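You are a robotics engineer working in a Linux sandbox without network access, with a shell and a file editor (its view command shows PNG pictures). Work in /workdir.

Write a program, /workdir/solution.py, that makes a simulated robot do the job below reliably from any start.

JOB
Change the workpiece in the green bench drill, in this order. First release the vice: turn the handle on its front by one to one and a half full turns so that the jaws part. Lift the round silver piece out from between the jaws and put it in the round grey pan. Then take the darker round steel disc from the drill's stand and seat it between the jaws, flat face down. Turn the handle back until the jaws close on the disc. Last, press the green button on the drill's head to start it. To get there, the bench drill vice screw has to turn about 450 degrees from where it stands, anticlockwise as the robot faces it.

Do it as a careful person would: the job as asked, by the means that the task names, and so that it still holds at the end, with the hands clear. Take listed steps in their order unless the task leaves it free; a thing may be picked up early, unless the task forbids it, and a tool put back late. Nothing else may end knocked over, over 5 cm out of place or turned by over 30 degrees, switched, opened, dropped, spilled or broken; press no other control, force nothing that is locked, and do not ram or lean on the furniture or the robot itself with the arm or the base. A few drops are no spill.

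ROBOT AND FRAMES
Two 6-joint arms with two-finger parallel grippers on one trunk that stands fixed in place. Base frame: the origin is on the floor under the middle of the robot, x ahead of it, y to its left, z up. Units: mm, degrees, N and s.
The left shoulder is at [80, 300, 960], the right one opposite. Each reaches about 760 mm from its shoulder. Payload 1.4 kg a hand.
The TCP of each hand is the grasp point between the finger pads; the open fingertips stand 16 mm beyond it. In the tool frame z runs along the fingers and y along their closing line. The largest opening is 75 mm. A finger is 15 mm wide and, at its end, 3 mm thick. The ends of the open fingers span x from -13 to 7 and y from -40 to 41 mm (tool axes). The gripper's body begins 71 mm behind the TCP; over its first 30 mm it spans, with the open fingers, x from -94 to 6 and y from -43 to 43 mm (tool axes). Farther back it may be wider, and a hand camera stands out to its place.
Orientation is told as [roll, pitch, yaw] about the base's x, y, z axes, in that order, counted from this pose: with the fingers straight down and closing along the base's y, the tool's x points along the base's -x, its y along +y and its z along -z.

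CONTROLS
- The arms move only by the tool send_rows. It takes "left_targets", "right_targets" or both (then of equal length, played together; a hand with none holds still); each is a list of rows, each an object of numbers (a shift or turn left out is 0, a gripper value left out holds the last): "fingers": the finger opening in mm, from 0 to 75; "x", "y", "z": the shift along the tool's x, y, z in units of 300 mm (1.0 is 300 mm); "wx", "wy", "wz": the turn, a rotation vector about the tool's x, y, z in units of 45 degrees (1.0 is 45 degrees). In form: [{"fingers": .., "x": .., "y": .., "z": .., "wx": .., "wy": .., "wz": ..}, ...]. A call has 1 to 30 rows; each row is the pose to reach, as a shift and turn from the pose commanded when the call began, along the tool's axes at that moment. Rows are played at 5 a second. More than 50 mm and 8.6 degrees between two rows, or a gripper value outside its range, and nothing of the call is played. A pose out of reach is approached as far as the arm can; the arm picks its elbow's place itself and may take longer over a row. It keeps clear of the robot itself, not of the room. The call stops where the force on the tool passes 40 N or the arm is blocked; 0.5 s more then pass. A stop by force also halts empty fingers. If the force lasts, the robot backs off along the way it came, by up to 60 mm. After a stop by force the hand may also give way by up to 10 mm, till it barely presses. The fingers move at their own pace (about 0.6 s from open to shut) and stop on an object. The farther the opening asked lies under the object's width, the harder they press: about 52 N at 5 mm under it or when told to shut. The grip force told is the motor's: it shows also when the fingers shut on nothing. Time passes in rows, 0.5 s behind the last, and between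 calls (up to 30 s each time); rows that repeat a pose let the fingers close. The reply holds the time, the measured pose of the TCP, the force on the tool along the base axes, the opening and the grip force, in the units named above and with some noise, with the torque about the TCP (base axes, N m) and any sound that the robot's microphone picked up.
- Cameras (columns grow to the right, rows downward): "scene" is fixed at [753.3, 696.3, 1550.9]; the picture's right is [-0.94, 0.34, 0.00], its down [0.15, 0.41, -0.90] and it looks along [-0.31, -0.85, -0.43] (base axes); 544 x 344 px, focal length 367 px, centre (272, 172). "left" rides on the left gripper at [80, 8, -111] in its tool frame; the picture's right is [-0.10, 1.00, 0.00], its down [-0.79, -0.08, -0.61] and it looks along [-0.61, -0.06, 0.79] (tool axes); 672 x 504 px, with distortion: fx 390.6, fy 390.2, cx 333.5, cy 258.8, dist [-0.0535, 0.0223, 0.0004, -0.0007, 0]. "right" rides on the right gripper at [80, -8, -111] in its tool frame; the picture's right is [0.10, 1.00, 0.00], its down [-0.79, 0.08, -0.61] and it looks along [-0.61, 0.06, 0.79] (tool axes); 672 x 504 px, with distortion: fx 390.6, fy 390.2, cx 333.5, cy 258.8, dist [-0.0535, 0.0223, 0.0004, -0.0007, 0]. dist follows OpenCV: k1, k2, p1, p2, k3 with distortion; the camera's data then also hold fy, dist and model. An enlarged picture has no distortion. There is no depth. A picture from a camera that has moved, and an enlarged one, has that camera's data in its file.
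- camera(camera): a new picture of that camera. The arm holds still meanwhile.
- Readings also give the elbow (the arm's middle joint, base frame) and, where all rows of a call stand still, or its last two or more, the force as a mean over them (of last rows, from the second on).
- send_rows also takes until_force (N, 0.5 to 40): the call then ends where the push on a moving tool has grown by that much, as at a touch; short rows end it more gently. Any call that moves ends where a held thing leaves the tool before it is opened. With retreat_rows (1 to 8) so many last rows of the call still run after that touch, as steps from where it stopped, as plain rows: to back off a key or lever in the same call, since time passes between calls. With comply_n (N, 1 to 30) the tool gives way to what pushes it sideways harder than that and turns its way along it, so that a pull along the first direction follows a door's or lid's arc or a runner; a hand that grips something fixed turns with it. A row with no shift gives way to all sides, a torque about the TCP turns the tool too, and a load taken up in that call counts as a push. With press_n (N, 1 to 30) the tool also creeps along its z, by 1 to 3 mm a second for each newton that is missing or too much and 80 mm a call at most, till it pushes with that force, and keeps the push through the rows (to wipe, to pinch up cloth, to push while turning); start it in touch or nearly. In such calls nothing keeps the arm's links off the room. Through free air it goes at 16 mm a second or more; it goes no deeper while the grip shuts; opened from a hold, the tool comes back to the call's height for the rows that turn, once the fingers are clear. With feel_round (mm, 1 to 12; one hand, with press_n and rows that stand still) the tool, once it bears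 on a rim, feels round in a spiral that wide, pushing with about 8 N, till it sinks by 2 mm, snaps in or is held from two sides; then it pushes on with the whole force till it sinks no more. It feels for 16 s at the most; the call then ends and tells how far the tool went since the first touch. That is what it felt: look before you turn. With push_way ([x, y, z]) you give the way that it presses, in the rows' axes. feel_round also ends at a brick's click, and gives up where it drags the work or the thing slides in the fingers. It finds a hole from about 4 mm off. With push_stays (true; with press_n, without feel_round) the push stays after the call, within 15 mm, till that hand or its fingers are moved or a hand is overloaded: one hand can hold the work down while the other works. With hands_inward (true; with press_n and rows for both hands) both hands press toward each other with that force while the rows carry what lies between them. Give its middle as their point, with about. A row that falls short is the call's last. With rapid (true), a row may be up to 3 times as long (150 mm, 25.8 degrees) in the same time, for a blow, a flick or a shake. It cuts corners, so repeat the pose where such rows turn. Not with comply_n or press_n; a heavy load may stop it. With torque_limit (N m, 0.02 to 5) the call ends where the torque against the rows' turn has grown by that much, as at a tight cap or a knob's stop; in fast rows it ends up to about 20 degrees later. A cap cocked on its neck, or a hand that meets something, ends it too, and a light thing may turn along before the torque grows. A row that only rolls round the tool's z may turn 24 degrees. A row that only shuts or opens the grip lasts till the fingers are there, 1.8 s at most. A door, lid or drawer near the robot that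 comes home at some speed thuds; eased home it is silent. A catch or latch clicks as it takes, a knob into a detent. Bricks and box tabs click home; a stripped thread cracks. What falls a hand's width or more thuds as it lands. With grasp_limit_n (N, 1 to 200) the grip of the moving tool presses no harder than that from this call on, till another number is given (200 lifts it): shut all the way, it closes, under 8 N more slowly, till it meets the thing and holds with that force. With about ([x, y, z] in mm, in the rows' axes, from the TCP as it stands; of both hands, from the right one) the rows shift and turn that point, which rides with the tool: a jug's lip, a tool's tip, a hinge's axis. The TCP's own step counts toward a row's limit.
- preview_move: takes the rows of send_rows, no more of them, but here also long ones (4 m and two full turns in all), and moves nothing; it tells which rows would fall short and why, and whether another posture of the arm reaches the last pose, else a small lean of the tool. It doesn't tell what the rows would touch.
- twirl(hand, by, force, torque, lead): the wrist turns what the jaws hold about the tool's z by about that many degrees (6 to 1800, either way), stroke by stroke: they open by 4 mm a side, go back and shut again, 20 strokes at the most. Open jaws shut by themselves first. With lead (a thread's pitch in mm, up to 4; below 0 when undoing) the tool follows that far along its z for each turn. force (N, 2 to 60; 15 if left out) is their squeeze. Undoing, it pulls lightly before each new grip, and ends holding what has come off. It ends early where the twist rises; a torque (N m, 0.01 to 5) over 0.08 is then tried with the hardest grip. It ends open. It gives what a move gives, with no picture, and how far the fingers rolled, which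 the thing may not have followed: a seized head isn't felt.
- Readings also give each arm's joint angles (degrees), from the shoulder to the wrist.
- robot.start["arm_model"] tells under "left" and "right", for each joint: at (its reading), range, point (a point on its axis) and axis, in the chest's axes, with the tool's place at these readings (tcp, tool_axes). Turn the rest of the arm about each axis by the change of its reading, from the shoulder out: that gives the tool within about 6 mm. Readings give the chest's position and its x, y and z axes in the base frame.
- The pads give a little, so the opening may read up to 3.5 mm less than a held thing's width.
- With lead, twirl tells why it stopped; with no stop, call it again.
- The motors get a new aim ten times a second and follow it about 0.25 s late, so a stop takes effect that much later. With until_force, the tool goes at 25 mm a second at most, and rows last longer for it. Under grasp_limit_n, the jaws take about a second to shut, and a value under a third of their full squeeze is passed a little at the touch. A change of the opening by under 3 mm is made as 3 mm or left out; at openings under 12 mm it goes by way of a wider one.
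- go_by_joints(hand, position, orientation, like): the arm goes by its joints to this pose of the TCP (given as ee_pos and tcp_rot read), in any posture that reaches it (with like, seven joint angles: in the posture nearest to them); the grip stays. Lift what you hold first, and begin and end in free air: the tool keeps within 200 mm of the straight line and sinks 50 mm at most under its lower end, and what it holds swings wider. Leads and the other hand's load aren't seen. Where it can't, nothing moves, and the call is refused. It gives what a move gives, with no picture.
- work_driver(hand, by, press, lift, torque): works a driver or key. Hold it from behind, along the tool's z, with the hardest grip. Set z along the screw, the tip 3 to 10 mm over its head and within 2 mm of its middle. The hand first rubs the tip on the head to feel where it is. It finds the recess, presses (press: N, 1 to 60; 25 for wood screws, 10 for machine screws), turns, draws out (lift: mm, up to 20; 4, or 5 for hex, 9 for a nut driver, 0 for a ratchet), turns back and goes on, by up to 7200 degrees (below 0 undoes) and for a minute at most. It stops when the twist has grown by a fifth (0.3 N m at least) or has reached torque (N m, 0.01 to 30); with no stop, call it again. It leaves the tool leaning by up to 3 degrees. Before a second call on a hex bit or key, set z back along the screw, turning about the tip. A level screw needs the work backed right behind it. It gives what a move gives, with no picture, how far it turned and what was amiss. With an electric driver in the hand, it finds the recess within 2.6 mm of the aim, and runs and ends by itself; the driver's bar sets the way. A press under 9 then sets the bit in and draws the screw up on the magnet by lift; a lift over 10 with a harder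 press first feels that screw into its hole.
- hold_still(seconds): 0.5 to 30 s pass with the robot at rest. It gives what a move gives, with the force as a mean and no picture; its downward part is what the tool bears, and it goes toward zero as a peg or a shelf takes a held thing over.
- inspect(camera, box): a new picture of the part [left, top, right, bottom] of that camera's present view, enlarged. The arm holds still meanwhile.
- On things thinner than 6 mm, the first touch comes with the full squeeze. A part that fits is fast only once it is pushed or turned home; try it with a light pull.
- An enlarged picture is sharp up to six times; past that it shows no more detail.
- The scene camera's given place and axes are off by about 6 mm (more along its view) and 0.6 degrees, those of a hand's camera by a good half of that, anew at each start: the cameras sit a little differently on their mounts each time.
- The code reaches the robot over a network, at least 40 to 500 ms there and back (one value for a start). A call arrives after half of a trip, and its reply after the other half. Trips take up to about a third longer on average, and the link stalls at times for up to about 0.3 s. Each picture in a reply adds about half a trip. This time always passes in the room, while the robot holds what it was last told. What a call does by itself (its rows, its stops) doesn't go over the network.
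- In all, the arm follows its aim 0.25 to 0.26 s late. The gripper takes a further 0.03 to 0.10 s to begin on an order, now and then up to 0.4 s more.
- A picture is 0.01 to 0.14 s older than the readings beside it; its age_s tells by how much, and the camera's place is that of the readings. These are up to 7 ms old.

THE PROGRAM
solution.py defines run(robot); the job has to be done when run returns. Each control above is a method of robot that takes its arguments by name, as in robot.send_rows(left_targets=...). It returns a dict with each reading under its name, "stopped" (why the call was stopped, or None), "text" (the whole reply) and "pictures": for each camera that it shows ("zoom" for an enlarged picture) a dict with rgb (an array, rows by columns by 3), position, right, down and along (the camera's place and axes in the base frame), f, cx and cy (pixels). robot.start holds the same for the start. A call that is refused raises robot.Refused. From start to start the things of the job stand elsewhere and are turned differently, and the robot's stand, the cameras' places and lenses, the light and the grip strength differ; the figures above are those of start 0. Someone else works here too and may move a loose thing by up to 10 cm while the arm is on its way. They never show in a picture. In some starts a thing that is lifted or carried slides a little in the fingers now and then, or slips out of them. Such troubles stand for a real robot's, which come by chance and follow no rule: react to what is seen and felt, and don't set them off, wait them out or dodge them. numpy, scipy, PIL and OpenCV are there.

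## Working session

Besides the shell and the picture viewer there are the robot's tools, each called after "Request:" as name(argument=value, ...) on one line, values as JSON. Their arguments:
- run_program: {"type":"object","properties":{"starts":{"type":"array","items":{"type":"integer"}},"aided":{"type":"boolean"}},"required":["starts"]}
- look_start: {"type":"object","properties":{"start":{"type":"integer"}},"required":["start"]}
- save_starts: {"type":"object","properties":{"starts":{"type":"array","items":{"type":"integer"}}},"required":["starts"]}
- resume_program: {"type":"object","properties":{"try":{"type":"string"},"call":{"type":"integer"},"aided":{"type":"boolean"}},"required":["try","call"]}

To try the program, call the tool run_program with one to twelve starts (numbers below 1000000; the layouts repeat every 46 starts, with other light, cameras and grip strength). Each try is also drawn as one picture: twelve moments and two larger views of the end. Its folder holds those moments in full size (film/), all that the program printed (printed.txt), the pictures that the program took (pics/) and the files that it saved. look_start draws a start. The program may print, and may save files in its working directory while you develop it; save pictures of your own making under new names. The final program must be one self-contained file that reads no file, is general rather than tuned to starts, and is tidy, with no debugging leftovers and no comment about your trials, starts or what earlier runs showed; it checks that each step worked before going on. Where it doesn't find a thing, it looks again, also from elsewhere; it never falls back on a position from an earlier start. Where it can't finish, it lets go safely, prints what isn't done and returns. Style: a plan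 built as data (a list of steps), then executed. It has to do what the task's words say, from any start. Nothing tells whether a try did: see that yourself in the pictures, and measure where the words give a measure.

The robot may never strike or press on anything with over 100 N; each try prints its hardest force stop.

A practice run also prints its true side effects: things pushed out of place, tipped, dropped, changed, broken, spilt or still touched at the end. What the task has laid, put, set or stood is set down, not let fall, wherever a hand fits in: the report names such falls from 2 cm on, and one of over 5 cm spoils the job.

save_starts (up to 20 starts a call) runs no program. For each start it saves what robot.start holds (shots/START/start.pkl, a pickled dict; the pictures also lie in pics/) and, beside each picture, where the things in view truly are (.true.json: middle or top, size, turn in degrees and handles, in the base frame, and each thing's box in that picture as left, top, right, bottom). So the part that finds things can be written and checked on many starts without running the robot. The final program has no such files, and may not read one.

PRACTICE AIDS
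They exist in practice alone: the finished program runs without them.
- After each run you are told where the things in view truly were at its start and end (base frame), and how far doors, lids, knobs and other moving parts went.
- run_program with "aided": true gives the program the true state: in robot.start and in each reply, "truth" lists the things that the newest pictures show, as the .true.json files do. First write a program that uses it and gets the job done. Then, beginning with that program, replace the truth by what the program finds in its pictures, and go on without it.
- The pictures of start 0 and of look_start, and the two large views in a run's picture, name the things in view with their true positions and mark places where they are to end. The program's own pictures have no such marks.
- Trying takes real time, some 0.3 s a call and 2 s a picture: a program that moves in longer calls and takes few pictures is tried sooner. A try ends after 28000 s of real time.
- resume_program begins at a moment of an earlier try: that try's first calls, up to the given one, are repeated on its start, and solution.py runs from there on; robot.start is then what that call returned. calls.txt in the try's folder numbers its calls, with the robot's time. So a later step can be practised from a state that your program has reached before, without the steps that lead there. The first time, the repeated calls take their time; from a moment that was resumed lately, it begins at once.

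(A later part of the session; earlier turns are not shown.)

View /workdir/v/a.png

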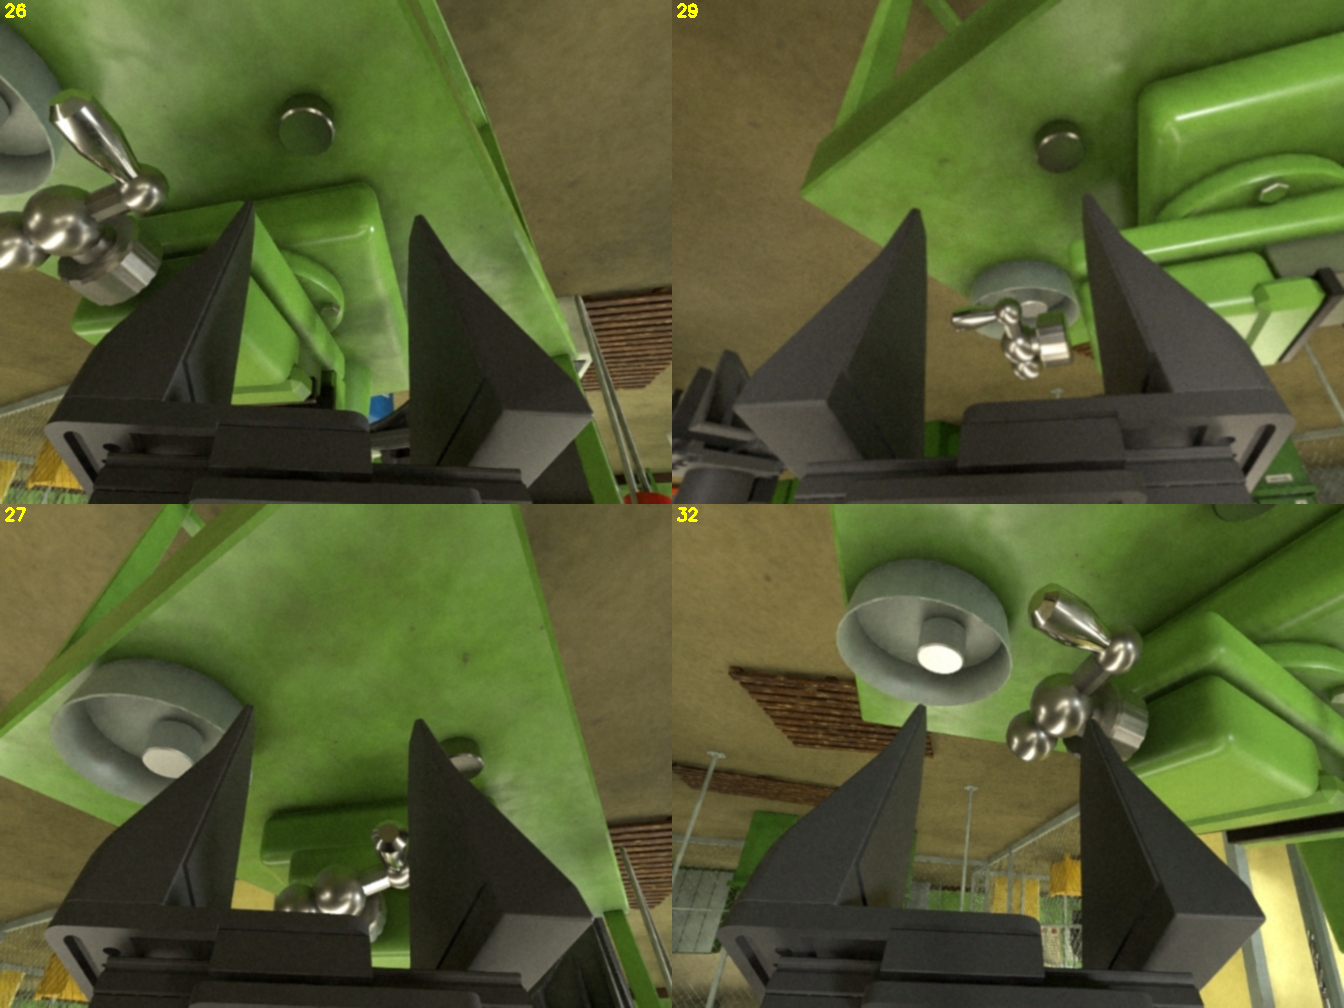

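```bash
cd /workdir && wc -l src/*.py && cat src/10_geometry.py src/20_model.py
```

```text
   137 src/10_geometry.py
   117 src/20_model.py
   326 src/30_vision.py
   179 src/40_arm.py
   202 src/50_control.py
   114 src/60_bench.py
   197 src/70_worker.py
   603 src/80_skills.py
    40 src/90_plan.py
  1915 total
import collections
import copy
import itertools

import cv2
import numpy as np
from scipy.spatial import ConvexHull
from scipy.spatial.transform import Rotation

X, Y, Z = np.eye(3)


# ---------------------------------------------------------------- geometry

def unit(v):
    v = np.asarray(v, float)
    return v / np.linalg.norm(v, axis=-1, keepdims=True)


def turn(vector):
    """Rotation matrix of a rotation vector in degrees."""
    return cv2.Rodrigues(np.radians(np.asarray(vector, float)))[0]


def turn_vector(rotation):
    return Rotation.from_matrix(rotation).as_rotvec(degrees=True)


def cross(a, b):
    """The cross product along the last axis; quicker than numpy's for a few vectors."""
    return a[..., [1, 2, 0]] * b[..., [2, 0, 1]] - a[..., [2, 0, 1]] * b[..., [1, 2, 0]]


def angle_about(axis, a, b):
    """Degrees by which a has to turn about the axis to point like b."""
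    return np.degrees(np.arctan2(axis @ cross(a, b), a @ b - (a @ axis) * (b @ axis)))


def pose(rotation=np.eye(3), position=(0, 0, 0)):
    matrix = np.eye(4)
    matrix[:3, :3], matrix[:3, 3] = rotation, position
    return matrix


def shift(vector):
    return pose(position=vector)


def swing(vector, point):
    """Rotation about a point."""
    rotation = turn(vector)
    return pose(rotation, point - rotation @ point)


def nudge(step, point=np.zeros(3)):
    """Small motion: three shifts and three turns about a point."""
    return shift(step[:3]) @ swing(step[3:6], point)


def inverse(matrix):
    return pose(matrix[:3, :3].T, -matrix[:3, :3].T @ matrix[:3, 3])


def carry(matrix, points):
    return np.asarray(points, float) @ matrix[:3, :3].T + matrix[:3, 3]


def wrap(degrees):
    return (degrees + 180) % 360 - 180


def lathe(origin, axis, profile, sides=24):
    """Points of a body of revolution; the profile lists (place along the axis, radius)."""
    across = unit(np.cross(axis, Y if abs(axis[1]) < 0.9 else X))
    angles = np.arange(sides)[:, None] * 2 * np.pi / sides
    ring = np.cos(angles) * across + np.sin(angles) * np.cross(axis, across)
    return np.concatenate([np.asarray(origin) + axis * at + ring * radius for at, radius in profile])


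def ball(centre, radius, sides=16):
    angles = np.linspace(0, np.pi, sides // 2 + 1)
    return lathe(centre, Z, zip(radius * np.cos(angles), radius * np.sin(angles)), sides)


def block(xs, ys, zs, radius=0.0, sides=12):
    """Points of a box whose edges are rounded, or with four sides chamfered."""
    rounding = ball((0, 0, 0), 1.0, sides) if radius else np.zeros((1, 3))
    points = []
    for signs in itertools.product((-1, 1), repeat=3):
        corner = [span[sign > 0] - sign * radius for span, sign in zip((xs, ys, zs), signs)]
        points.append(corner + radius * rounding[(rounding * signs > -1e-9).all(1)])
    return np.concatenate(points)


class Solid:
    """A convex body with a finish: 'green', 'plain' (any other colour) or 'shiny'."""

    def __init__(self, name, finish, points):
        self.name, self.finish, self.points = name, finish, np.asarray(points, float)
        hull = ConvexHull(self.points)
        _, first, facet = np.unique(hull.equations.round(4) + 0.0, axis=0, return_index=True, return_inverse=True)
        self.planes = hull.equations[first]
        facet = facet.ravel()
        triangle, corner = np.nonzero(facet[:, None] < facet[hull.neighbors])
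        self.edges = np.c_[hull.simplices[triangle, (corner + 1) % 3], hull.simplices[triangle, (corner + 2) % 3]]
        self.sides = np.c_[facet[triangle], facet[hull.neighbors[triangle, corner]]]
        self.sharp = (self.planes[self.sides[:, 0], :3] * self.planes[self.sides[:, 1], :3]).sum(1) < 0.8
        self.centre = (self.points.min(0) + self.points.max(0)) / 2
        self.radius = np.linalg.norm(self.points - self.centre, axis=1).max()

    def moved(self, matrix):
        other = copy.copy(self)
        other.points, other.centre = carry(matrix, self.points), carry(matrix, self.centre)
        other.planes = self.planes @ inverse(matrix)
        return other


def moved(solids, matrix):
    return [solid.moved(matrix) for solid in solids]


def cast(solids, eye, rays):
    """For unit rays from the eye: which solid each meets first (-1 for none), and how far away."""
    index, depth = np.full(len(rays), -1), np.full(len(rays), np.inf)
    for number, solid in enumerate(solids):
        offset = solid.centre - eye
        near = np.flatnonzero(offset @ offset - np.maximum(rays @ offset, 0) ** 2 < solid.radius ** 2)
        if not len(near):
            continue
        slope = rays[near] @ solid.planes[:, :3].T
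        slope[slope == 0] = 1e-12
        reach = -(solid.planes @ np.r_[eye, 1]) / slope
        enter = np.where(slope < 0, reach, -np.inf).max(1)
        leave = np.where(slope > 0, reach, np.inf).min(1)
        hit = (enter < leave) & (enter > 0) & (enter < depth[near])
        index[near[hit]], depth[near[hit]] = number, enter[hit]
    return index, depth


# ---------------------------------------------------------------- shapes
# The drill's frame has its origin on the floor under the spindle, x along the vice screw away
# from the operator, y to the operator's left and z up.

STAND_TOP = 770.0
PAN_FLOOR = 774.0
BASE_TOP = 829.0
SEAT = 910.0                            # floor of the gap between the jaws
DECK = 928.0                            # flat back of the sliding jaw
JAW_TOP = 931.0
FIXED_FACE, SLIDING_FACE = 20.5, -22.5  # the jaws' faces; the sliding one at zero travel
SCREW_LEAD = 4.0
HUB = np.array([-232.0, 0.0, 905.8])
CRANK_RADIUS = 37.3
BUTTON = np.array([-63.0, 22.5, 1240.3])
LAMP = np.array([-52.0, 0.0, 1285.0])
PIECE_RADIUS = 20.0
PIECE_HEIGHT = {'silver piece': 29.0, 'steel disc': 20.0}
PIECE_WEIGHT = {'silver piece': 0.95, 'steel disc': 1.9}
STAND_POSE = pose(turn(20 * Z), (32, 3, 0))
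STAND_HALF = np.array([400.0, 235.0])
SCENE_ERROR = [5, 5, 8, 0.5, 0.5, 0.5]  # how far the fixed camera may be from where it is said to be

STAND = Solid('stand', 'green', block((-400, 400), (-235, 235), (730, STAND_TOP))).moved(STAND_POSE)
DRILL = [
    Solid('bed', 'green', block((-180, 70), (-55.5, 55.5), (850, 881), 8)),
    Solid('slide', 'plain', block((-50.2, 19.2), (-42.2, 42.2), (875, SEAT))),
    Solid('fixed plate', 'plain', block((FIXED_FACE, 26.8), (-55.1, 55.1), (900.8, 929))),
    Solid('fixed jaw', 'green', np.r_[block((27.5, 57.5), (-55.2, 55.2), (870, 929.9), 4, 4),
                                      block((27.5, 69.8), (-55.2, 55.2), (870, 912.8), 4, 4)]),
    Solid('label', 'plain', block((-115, -45), (-55.8, -40), (857.5, 873.5))),
    Solid('swivel', 'green', lathe((-40, 0, 0), Z, [(820, 78), (836, 78)], 32)),
    Solid('base', 'green', block((-110, 283), (-122, 122), (765, BASE_TOP), 21)),
    Solid('foot', 'green', lathe((180.3, 0, 0), Z, [(815, 67), (1018.5, 39.4)])),
    Solid('column', 'shiny', lathe((180.3, 0, 0), Z, [(1000, 33.3), (1200, 33.3)])),
    Solid('head', 'green', block((-50, 250.5), (-65, 65), (1170, 1350), 19.5)),
    Solid('cover', 'green', block((-80.5, 419), (-91, 91), (1309, 1416), 27.5)),
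    Solid('name plate', 'plain', block((-80.8, 0), (-55, 55), (1350, 1380))),
    Solid('start button', 'green', lathe(BUTTON, X, [(0, 11.8), (20, 11.8)])),
    Solid('stop button', 'shiny', lathe(BUTTON * (1, -1, 1), X, [(0, 11.8), (20, 11.8)])),
    Solid('chuck', 'shiny', lathe((0, 0, 0), Z, [(1060.7, 13.3), (1125, 21.2), (1190, 21.2)])),
    Solid('bit', 'shiny', lathe((0, 0, 0), Z, [(1001, 1.9), (1070, 1.9)], 8)),
    Solid('collar', 'shiny', lathe(HUB, X, [(19.2, 21.5), (38.8, 21.5)])),
    Solid('neck', 'shiny', lathe(HUB, X, [(0, 10.8), (25, 10.8)])),
    Solid('hub', 'shiny', ball(HUB, 15.9)),
]
# Known only roughly: they hide things and are kept clear of, but are not matched to pictures.
SURROUNDINGS = [
    STAND,
    Solid('feed lever', 'shiny', np.r_[ball((60, -85, 1230), 26), ball((-78, -98, 1345), 22)]),
    Solid('motor', 'green', lathe((330, 0, 0), Z, [(1140, 80), (1310, 80)])),
    Solid('post', 'green', lathe((325, 345, 0), Z, [(700, 35), (1600, 35)], 8)),
]
SLIDING_JAW = [
    Solid('deck', 'green', block((-170.9, -48.7), (-48.5, 48.5), (884, DECK), 7.6)),
    Solid('sliding jaw', 'green', block((-67.7, -30.5), (-55.2, 55.2), (910.9, 932), 6, 4)),
    Solid('sliding plate', 'plain', block((-30.7, SLIDING_FACE), (-54.3, 54.3), (911, 929.1))),
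]
CRANK = [
    Solid('weight', 'shiny', ball(HUB - 25 * Z, 13.8)),
    Solid('bar', 'shiny', lathe(HUB, Z, [(0, 6.7), (35, 6.7)], 12)),
    Solid('knob', 'shiny', ball(HUB + CRANK_RADIUS * Z, 10.9)),
    Solid('peg', 'shiny', lathe(HUB + CRANK_RADIUS * Z, X, [(-44.8, 5.5), (-41, 7.2), (-28, 9), (-7, 4.8)], 12)),
]
PIECES = {name: Solid(name, 'shiny', lathe((0, 0, 0), Z, [(0, 18.5), (1.5, 20), (height - 1.5, 20), (height, 18.5)], 32))
          for name, height in PIECE_HEIGHT.items()}
MATCHED = {solid.name for solid in DRILL + SLIDING_JAW}
PAN_RINGS = lathe((0, 0, 0), Z, [(0, 64.5), (40, 70.2), (0, 60.5), (40, 66.2)], 16).reshape(4, 16, 3)
PAN = [Solid('pan', 'plain', PAN_RINGS[:, [side - 1, side]].reshape(-1, 3)) for side in range(16)] + [
    Solid('pan', 'plain', lathe((0, 0, 0), Z, [(0, 64), (PAN_FLOOR - STAND_TOP, 64)], 16))]
# The sides of the loose things take on the colours around them, so each is looked for by its top.
TOPS = {name: Solid(name, 'shiny', lathe((0, 0, 0), Z, [(height - 1.6, 19.6), (height, 18.2)], 32))
        for name, height in PIECE_HEIGHT.items()}
TOPS['pan'] = Solid('pan', 'shiny', lathe((0, 0, 0), Z, [(39, 70.1), (39.8, 69.6)], 48))
# A piece that has come to lie on its side is looked for as a whole.
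BODIES = {name: Solid(name, 'plain', lathe((0, 0, 0), Z, [(0.5, 19.7), (height - 0.5, 19.7)], 32))
          for name, height in PIECE_HEIGHT.items()}
TRUNK = [
    Solid('trunk', 'plain', block((-70, 130), (-390, 390), (850, 925))),
    Solid('trunk', 'plain', lathe((0, 0, 0), Z, [(0, 70), (850, 70)], 12)),
    Solid('trunk', 'plain', lathe((-10, 0, 0), Z, [(900, 35), (1700, 35)], 12)),
]

# Sections through a finger in the tool's frame: z, x of its back, its thickness, its back's set-off.
FINGER_SECTIONS = [(14.5, -5.5, 2.5, 0), (-10, -28, 6.4, 0.8), (-31, -47, 14.6, 2.4), (-55, -62, 24.8, 2), (-61, -62, 24.8, 2)]
FINGER_EDGE = 6.5                       # x of the finger's straight edge
FINGER_END = 16.0
FINGERS = [(side, Solid('finger', 'shiny', [(x, side * y, z) for z, back, thick, set_off in FINGER_SECTIONS[first:first + count]
                                            for x, y in ((FINGER_EDGE, 0), (FINGER_EDGE, thick), (back, thick), (back, set_off))]))
           for side in (1, -1) for first, count in ((0, 2), (1, 2), (2, 3))]
PALM = [
    Solid('palm', 'plain', block((-94, 7), (-64, 64), (-83, -60))),
    Solid('palm', 'plain', lathe((-44, 0, 0), Z, [(-200, 31), (-83, 31)], 12)),
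]


def crank_pose(angle):
    """The crank turned anticlockwise, as the operator faces it, from where its peg is on top."""
    return swing(-angle * X, HUB)


def stance(name, heading):
    """A thing's pose at its place. With a heading it lies on its side, its top facing that way and its x axis down."""
    if heading is None:
        return np.eye(4)
    return pose(turn(heading * Z) @ turn(90 * Y), PIECE_RADIUS * Z) @ shift(-PIECE_HEIGHT[name] / 2 * Z)


def figure(name, heading):
    """What a thing is known by in pictures."""
    return TOPS[name] if heading is None else BODIES[name].moved(stance(name, heading))


def hand_solids(opening):
    return [finger.moved(shift(side * opening / 2 * Y)) for side, finger in FINGERS] + PALM
```

```bash
cd /workdir && cat src/30_vision.py
```

```text
# ---------------------------------------------------------------- pictures

UNPAINTED = 0.6                         # the weight of an edge that green paint does not bear out
GRAZING = 0.17                          # the sine of the least angle under which a flat top can be made out


def sample(image, pixels):
    """Interpolated values of an image at pixel positions of shape (rows, columns, 2)."""
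    places = (pixels - 0.5).astype(np.float32)
    return cv2.remap(image, places[..., 0], places[..., 1], cv2.INTER_LINEAR, borderMode=cv2.BORDER_REPLICATE)


def greenness(rgb):
    """Near 1 on the machine's green paint and near 0 on everything else."""
    red, green, blue = np.moveaxis(rgb, -1, 0)
    return np.clip(((green - 0.7 * red - 0.3 * blue) / (green + 12) - 0.07) / 0.13, 0, 1)


class View:
    """A picture without distortion, and the pose that its camera reports."""

    def __init__(self, picture):
        self.focal = np.array([picture['f'], picture.get('fy', picture['f'])])
        self.middle = np.array([picture['cx'], picture['cy']])
        rgb = np.ascontiguousarray(picture['rgb'])
        if picture.get('dist') is not None:
            matrix = np.array([[self.focal[0], 0, self.middle[0]], [0, self.focal[1], self.middle[1]], [0, 0, 1]])
            rgb = cv2.undistort(rgb, matrix, np.asarray(picture['dist'], float))
        self.rgb = cv2.GaussianBlur(rgb.astype(np.float32), (0, 0), 0.7)
        self.size = np.array(rgb.shape[1::-1])
        axes = np.c_[picture['right'], picture['down'], picture['along']]
        self.pose = pose(Rotation.from_matrix(axes).as_matrix(), picture['position'])

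    def project(self, points):
        """Pixels of points given in the camera's frame."""
        return self.middle + self.focal * points[..., :2] / np.maximum(points[..., 2:], 1e-3)

    def rays(self, pixels):
        return unit(np.c_[(pixels - self.middle) / self.focal, np.ones(len(pixels))])

    def holds(self, pixels, border=3):
        return ((pixels > border) & (pixels < self.size - border)).all(-1)

    def edge_field(self, blur):
        """Per pixel: the direction of its edge (as a doubled angle) and the slope of its greenness."""
        dx, dy = (cv2.Sobel(self.rgb, -1, *order) / (8 * self.rgb.mean(2, keepdims=True) + 160) for order in ((1, 0), (0, 1)))
        doubled = np.dstack([(dx * dx - dy * dy).sum(2), 2 * (dx * dy).sum(2)])
        doubled /= np.linalg.norm(doubled, axis=2, keepdims=True) + 0.05 ** 2
        green = greenness(cv2.GaussianBlur(self.rgb, (0, 0), 0.8))
        slope = np.dstack([cv2.Sobel(green, -1, 1, 0), cv2.Sobel(green, -1, 0, 1)]) / 2
        field = cv2.GaussianBlur(np.dstack([doubled, slope]), (0, 0), blur)
        field[[0, -1]] = field[:, [0, -1]] = 0
        return field


class Outline:
    """Points on the visible edges of solids that are given in a camera's frame."""

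    def __init__(self, view, solids, wanted, spacing=5.0):
        rows = [np.zeros((0, 4))]
        for number, solid in enumerate(solids):
            if not wanted(solid):
                continue
            facing = (solid.planes[:, 3] > 0)[solid.sides]
            chosen = (facing[:, 0] != facing[:, 1]) | (facing.all(1) & solid.sharp & (solid.finish != 'shiny'))
            edges = solid.edges[chosen]
            ends = solid.points[edges]
            length = np.linalg.norm(ends[:, 0] - ends[:, 1], axis=1)
            direction = (ends[:, 0] - ends[:, 1]) / length[:, None]
            seen = length * np.linalg.norm(np.cross(direction, unit(ends.mean(1))), axis=1)
            steps = np.cumsum(seen * view.focal[0] / np.maximum(ends[..., 2].mean(1), 60) / spacing)
            marks = np.arange(0.5, steps[-1] if len(steps) else 0)
            which = np.searchsorted(steps, marks)
            begins = np.r_[0, steps][which]
            rows.append(np.c_[np.full(len(marks), number), edges[which], (marks - begins) / (steps[which] - begins)])
        rows = np.concatenate(rows)
        self.owner, self.ends, self.share = rows[:, 0].astype(int), rows[:, 1:3].astype(int), rows[:, 3:]
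        points = self.points(solids)
        self.pixels = view.project(points)
        along = view.project(self.points(solids, 1e-3)) - self.pixels + 1e-12
        self.normals = unit(along[:, ::-1] * (1, -1))
        self.keep((points[:, 2] > 30) & view.holds(self.pixels))
        distance = np.linalg.norm(self.points(solids), axis=1)
        met = [cast(solids, np.zeros(3), view.rays(self.pixels + side * self.normals)) for side in (-1.2, 1.2)]
        slack = 1.0 + 6 * distance / view.focal[0]
        own = [index == self.owner for index, _ in met]
        hidden = [~mine & (depth < distance - slack) for mine, (_, depth) in zip(own, met)]
        paint = np.array([float(solid.finish == 'green') for solid in solids] + [0.5])
        self.contrast = paint[met[1][0]] - paint[met[0][0]]
        names = np.array([solid.name for solid in solids] + [''])
        seam = (met[0][0] != met[1][0]) & (names[met[0][0]] == names[met[1][0]])
        self.keep((own[0] | own[1]) & ~hidden[0] & ~hidden[1] & ~seam)

    def keep(self, mask):
        for name, values in list(vars(self).items()):
            setattr(self, name, values[mask])

    def points(self, solids, further=0.0):
        every = np.concatenate([solid.points for solid in solids])
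        first = np.cumsum([0] + [len(solid.points) for solid in solids])[self.owner]
        share = self.share + further
        return every[first + self.ends[:, 0]] * (1 - share) + every[first + self.ends[:, 1]] * share

    def scores(self, view, field, solids, motions):
        """How well the outline lies on the picture's edges after each of the motions."""
        across, down = self.normals.T
        pattern = np.c_[across ** 2 - down ** 2, 2 * across * down, self.contrast[:, None] * self.normals]
        points = np.c_[self.points(solids), np.ones(len(pattern))].astype(np.float32)
        return np.concatenate([
            sample(field, view.project(points @ batch[:, :3].transpose(0, 2, 1))).reshape(len(batch), -1) @ pattern.ravel()
            for batch in np.array_split(np.asarray(motions, np.float32), len(motions) // 500 + 1)])

    def matches(self, view, reach, count=4):
        """The picture's best edges along each normal: their offsets in pixels and their strengths."""
        offsets = np.arange(-reach - 3.0, reach + 4.0)
        line = self.pixels[:, None] + offsets[:, None] * self.normals[:, None]
        along = self.normals[:, None, ::-1] * (1, -1)
        colour = np.mean([sample(view.rgb, line + side * along) for side in (-1.5, 0, 1.5)], axis=0)
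        level = colour.mean(2)
        slope = np.linalg.norm(colour[:, 2:] - colour[:, :-2], axis=2) / (level[:, 2:] + level[:, :-2] + 40)
        green = greenness(colour)
        step = (green[:, 6:] + green[:, 5:-1] - green[:, 1:-5] - green[:, :-6]) / 2
        before, middle, after = slope[:, 1:-3], slope[:, 2:-2], slope[:, 3:-1]
        sign = self.contrast[:, None]
        agree = np.clip(step * np.sign(sign) / 0.5, -1, 1)
        gate = np.where(sign == 0, UNPAINTED, np.where(abs(sign) == 1, 0.2 + 0.8 * agree, 0.5 + 0.5 * agree)).clip(0.03)
        strength = middle ** 2 / (middle ** 2 + 0.07 ** 2) * gate * (middle >= before) * (middle > after)
        strength *= view.holds(line[:, 3:-3])
        place = offsets[3:-3] + 0.5 * (after - before) / np.maximum(2 * middle - before - after, 1e-6)
        best = np.argsort(-strength, axis=1)[:, :count]
        return np.take_along_axis(place, best, 1).clip(-reach, reach), np.take_along_axis(strength, best, 1)


Fit = collections.namedtuple('Fit', 'values covariance support count')


def align(views, build, wanted, spread, start=None, reaches=(12, 6, 3)):
    """Adjust parameters until the model's edges lie on those of the pictures.

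    build(parameters) gives, for each view, the solids in that camera's frame; spread is how far
    each parameter may be from zero, or their covariance. The result tells what share of
    how many outline points the pictures bear out.
    """
    values = np.zeros(len(spread)) if start is None else np.array(start, float)
    prior = np.linalg.inv(spread if np.ndim(spread) == 2 else np.diag(np.square(spread)))
    for reach in reaches:
        scenes = build(values)
        outlines = [Outline(view, solids, wanted) for view, solids in zip(views, scenes)]
        seen = [number for number, outline in enumerate(outlines) if len(outline.owner)]
        if not seen:
            return Fit(values, np.linalg.inv(prior), 0.0, 0)
        found = [outlines[n].matches(views[n], reach) for n in seen]
        offsets, strengths = (np.concatenate(part) for part in zip(*found))
        columns = []
        for step in np.eye(len(values)) * 0.01:
            changed = build(values + step)
            columns.append(np.concatenate([
                ((views[n].project(outlines[n].points(changed[n])) - outlines[n].pixels) * outlines[n].normals).sum(1)
                for n in seen]) / 0.01)
        jacobian, change = np.array(columns).T, np.zeros(len(values))
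        for width in np.geomspace(reach / 2, max(reach / 8, 0.8), 12):
            misses = offsets - (jacobian @ change)[:, None]
            weights = strengths * np.exp(-0.5 * (misses / width) ** 2)
            weights /= weights.sum(1, keepdims=True) + 0.15
            trust = 0.25 / max(width, 1.0) ** 2
            information = trust * (jacobian.T * weights.sum(1)) @ jacobian + prior
            pull = trust * jacobian.T @ (weights * misses).sum(1) - prior @ (values + change)
            change += np.linalg.solve(information, pull)
        values = values + change
    support = (strengths * np.exp(-0.5 * (misses / 1.2) ** 2)).max(1).mean()
    return Fit(values, np.linalg.inv(information), float(support), len(offsets))


def best_apart(places, scores, distance, count):
    """The highest-scoring places that lie at least the distance apart, as indices."""
    scores, chosen = np.array(scores, float), []
    while len(chosen) < count and np.isfinite(scores).any():
        chosen.append(int(scores.argmax()))
        scores[np.linalg.norm(places - places[chosen[-1]], axis=1) < distance] = -np.inf
    return chosen


def grid(*axes):
    return np.stack(np.meshgrid(*axes, indexing='ij'), -1).reshape(-1, len(axes))


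def shifts(vectors):
    matrices = np.tile(np.eye(4), (len(vectors), 1, 1))
    matrices[:, :3, 3] = vectors
    return matrices


def is_matched(solid):
    return solid.name in MATCHED


def find_drill(view, robot_solids):
    """Where the drill stands in a picture of the whole scene: (fit, pose in the base frame), best first."""
    to_camera, field = inverse(view.pose), view.edge_field(1.8)
    machine = DRILL + SLIDING_JAW + [STAND]
    offsets = grid(np.arange(-144, 150, 12), np.arange(-144, 150, 12), [0])
    motions = shifts(offsets @ to_camera[:3, :3].T)
    places, scores = [], []
    for x, y, yaw in grid((550, 850), (-300, 0, 300), np.arange(-105, 106, 5)):
        solids = moved(machine, to_camera @ pose(turn(yaw * Z), (x, y, 0)))
        outline = Outline(view, solids, lambda solid: True, 7)
        if len(outline.owner):
            places.append(offsets + (x, y, yaw))
            scores.append(outline.scores(view, field, solids, motions))
    places, found = np.concatenate(places), []
    blockers = moved(robot_solids, to_camera)
    for x, y, yaw in places[best_apart(places * (1, 1, 5), np.concatenate(scores), 40, 6)]:
        def standing(values):
            return pose(turn((yaw + values[8]) * Z), (x + values[6], y + values[7], 0))

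        fit = align([view], lambda values: [moved(machine, nudge(values) @ to_camera @ standing(values)) + blockers],
                    lambda solid: is_matched(solid) or solid.name == 'stand', SCENE_ERROR + [20, 20, 4], None, (8, 6, 4, 3))
        found.append((fit, standing(fit.values)))
    return sorted(found, key=lambda entry: -(entry[0].support - 0.15) * entry[0].count)


def lock_on(view, solids, blockers, wanted, spread, random, frame=np.eye(4)):
    """Fit the small motion, told in a frame, that brings solids from where they are expected to where they are seen."""
    def build(values):
        return [moved(solids, frame @ nudge(values) @ inverse(frame)) + blockers]

    scene = solids + blockers
    outline = Outline(view, scene, wanted, 8)
    starts = [np.zeros(6)]
    if len(outline.owner) > 10:
        guesses = random.multivariate_normal(np.zeros(6), 1.5 * spread, 10000)
        motions = shifts(guesses[:, :3])
        motions[:, :3, :3] = Rotation.from_rotvec(guesses[:, 3:], degrees=True).as_matrix()
        starts.append(guesses[outline.scores(view, view.edge_field(3), scene, frame @ motions @ inverse(frame)).argmax()])
    fits = [align([view], build, wanted, spread, start, (12, 7, 4, 3)) for start in starts]
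    return max(fits, key=lambda fit: fit.support - 0.001 * fit.values @ np.linalg.solve(spread, fit.values))


Find = collections.namedtuple('Find', 'merit place heading')


class Sight:
    """A view whose camera has a known place in the drill's frame; sure if the view itself bears that out."""

    def __init__(self, view, to_camera, blockers, sure=True):
        self.view, self.to_camera, self.blockers, self.sure = view, to_camera, blockers, sure

    def eye(self):
        return inverse(self.to_camera)[:3, 3]

    def scene(self, solids):
        return moved(solids, self.to_camera) + self.blockers

    def fit(self, build, others, spread, reaches=(8, 5, 3)):
        """Align the solids that build(values) gives, in the drill's frame, among the others."""
        rest, names = self.scene(others), {solid.name for solid in build(np.zeros(len(spread)))}
        return align([self.view], lambda values: [moved(build(values), self.to_camera) + rest],
                     lambda solid: solid.name in names, spread, None, reaches)

    def face(self, shape, others):
        """Pixels spread over a shape, and which of them are in plain view, from high enough above it."""
        spokes = shape.points[::len(shape.points) // 16] - shape.centre
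        points = carry(self.to_camera, shape.centre + np.concatenate([share * spokes for share in (0.25, 0.55, 0.8)]))
        pixels, rays = self.view.project(points), unit(points)
        plain = cast(self.scene([shape] + others), np.zeros(3), rays)[0] == 0
        return pixels, plain & self.view.holds(pixels) & (rays @ self.to_camera[:3, 2] < -GRAZING)

    def merit(self, name, place, heading, others):
        """How much the picture shows a thing: an edge all round, and within it no green and no edges but a lying piece's streaks."""
        shape = figure(name, heading).moved(shift(place))
        view, scene = self.view, self.scene([shape] + others)
        pixels, plain = self.face(shape, others)
        outline = Outline(view, scene, lambda solid: solid is scene[0], 3)
        if plain.mean() < 0.25 or len(outline.owner) < 8:
            return 0.0
        outline.contrast[:] = 0
        offsets, strengths = outline.matches(view, 4)
        edge = (strengths * np.exp(-0.5 * (offsets / 1.5) ** 2)).max(1).mean() / UNPAINTED
        within = sample(view.edge_field(1.0), pixels[None, plain])[0, :, :2]
        rough = np.linalg.norm(within, axis=1).mean()
        if heading is not None:
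            ends = view.project(carry(self.to_camera, shape.centre + np.outer((-5, 5), turn(heading * Z) @ X)))
            across, down = unit(ends[1] - ends[0])
            rough = (rough + within.mean(0) @ (across ** 2 - down ** 2, 2 * across * down)) / 2
        return float((edge - rough) * (1 - greenness(sample(view.rgb, pixels[None, plain])).mean()) * min(1, 0.35 + plain.mean()))

    def scan(self, shape, field, places, scale):
        """How well a shape's outline lies on the picture's edges at each of the places."""
        scores, spacing = np.full(len(places), -np.inf), float(np.clip(shape.radius * scale / 10, 1.5, 6))
        _, cell = np.unique(places // 40, axis=0, return_inverse=True)
        for members in (np.flatnonzero(cell.ravel() == number) for number in range(cell.max() + 1)):
            middle = places[members].mean(0)
            solids = [shape.moved(self.to_camera @ shift(middle))]
            outline = Outline(self.view, solids, lambda _: True, spacing)
            if len(outline.owner) > 8:
                outline.contrast *= 2
                motions = shifts((places[members] - middle) @ self.to_camera[:3, :3].T)
                scores[members] = outline.scores(self.view, field, solids, motions) / (len(outline.owner) + 10)
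        return scores

    def search(self, name, others, places, headings):
        """The likeliest of the places and headings for a thing, each refined: finds, best first."""
        view, rest, shapes = self.view, self.scene(others), [figure(name, heading) for heading in headings]
        seen = carry(self.to_camera, places + shapes[0].centre)
        inside = view.holds(view.project(seen), -20) & (seen[:, 2] > 60) & (unit(seen) @ self.to_camera[:3, 2] < -GRAZING)
        if not inside.any():
            return []
        places, seen = places[inside], seen[inside]
        scale = view.focal[0] / np.median(seen[:, 2])
        field = view.edge_field(float(np.clip(1.5 * scale, 1.0, 4.0)))
        scores = np.array([self.scan(shape, field, places, scale) for shape in shapes])
        marks = lathe(np.zeros(3), Z, [(0, 0.8 * TOPS[name].radius)], 4) @ self.to_camera[:3, :3].T
        depths = np.array([cast(rest, np.zeros(3), unit(seen + mark))[1] for mark in marks])
        scores[:, (depths < np.linalg.norm(seen, axis=1) - TOPS[name].radius).all(0)] = -np.inf
        levels = [np.where(places[:, 2] == level, scores.max(0), -np.inf) for level in np.unique(places[:, 2])]
        finds = []
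        for index in (index for level in levels for index in best_apart(places, level, 10, 6 if np.isfinite(level).sum() > 1500 else 4)):
            place, heading = places[index], headings[scores[:, index].argmax()]
            shape = figure(name, heading)
            fit = self.fit(lambda values: [shape.moved(pose(turn(values[2] * Z), place + (*values[:2], 0)))], others,
                           [5, 5, 0.01 if heading is None else 12], np.clip(np.array([5, 3, 2]) * scale, 3, 14).round())
            place, heading = place + (*fit.values[:2], 0), None if heading is None else heading + fit.values[2]
            finds.append(Find(self.merit(name, place, heading, others), place, heading))
        return sorted(finds, key=lambda find: -find.merit)
```

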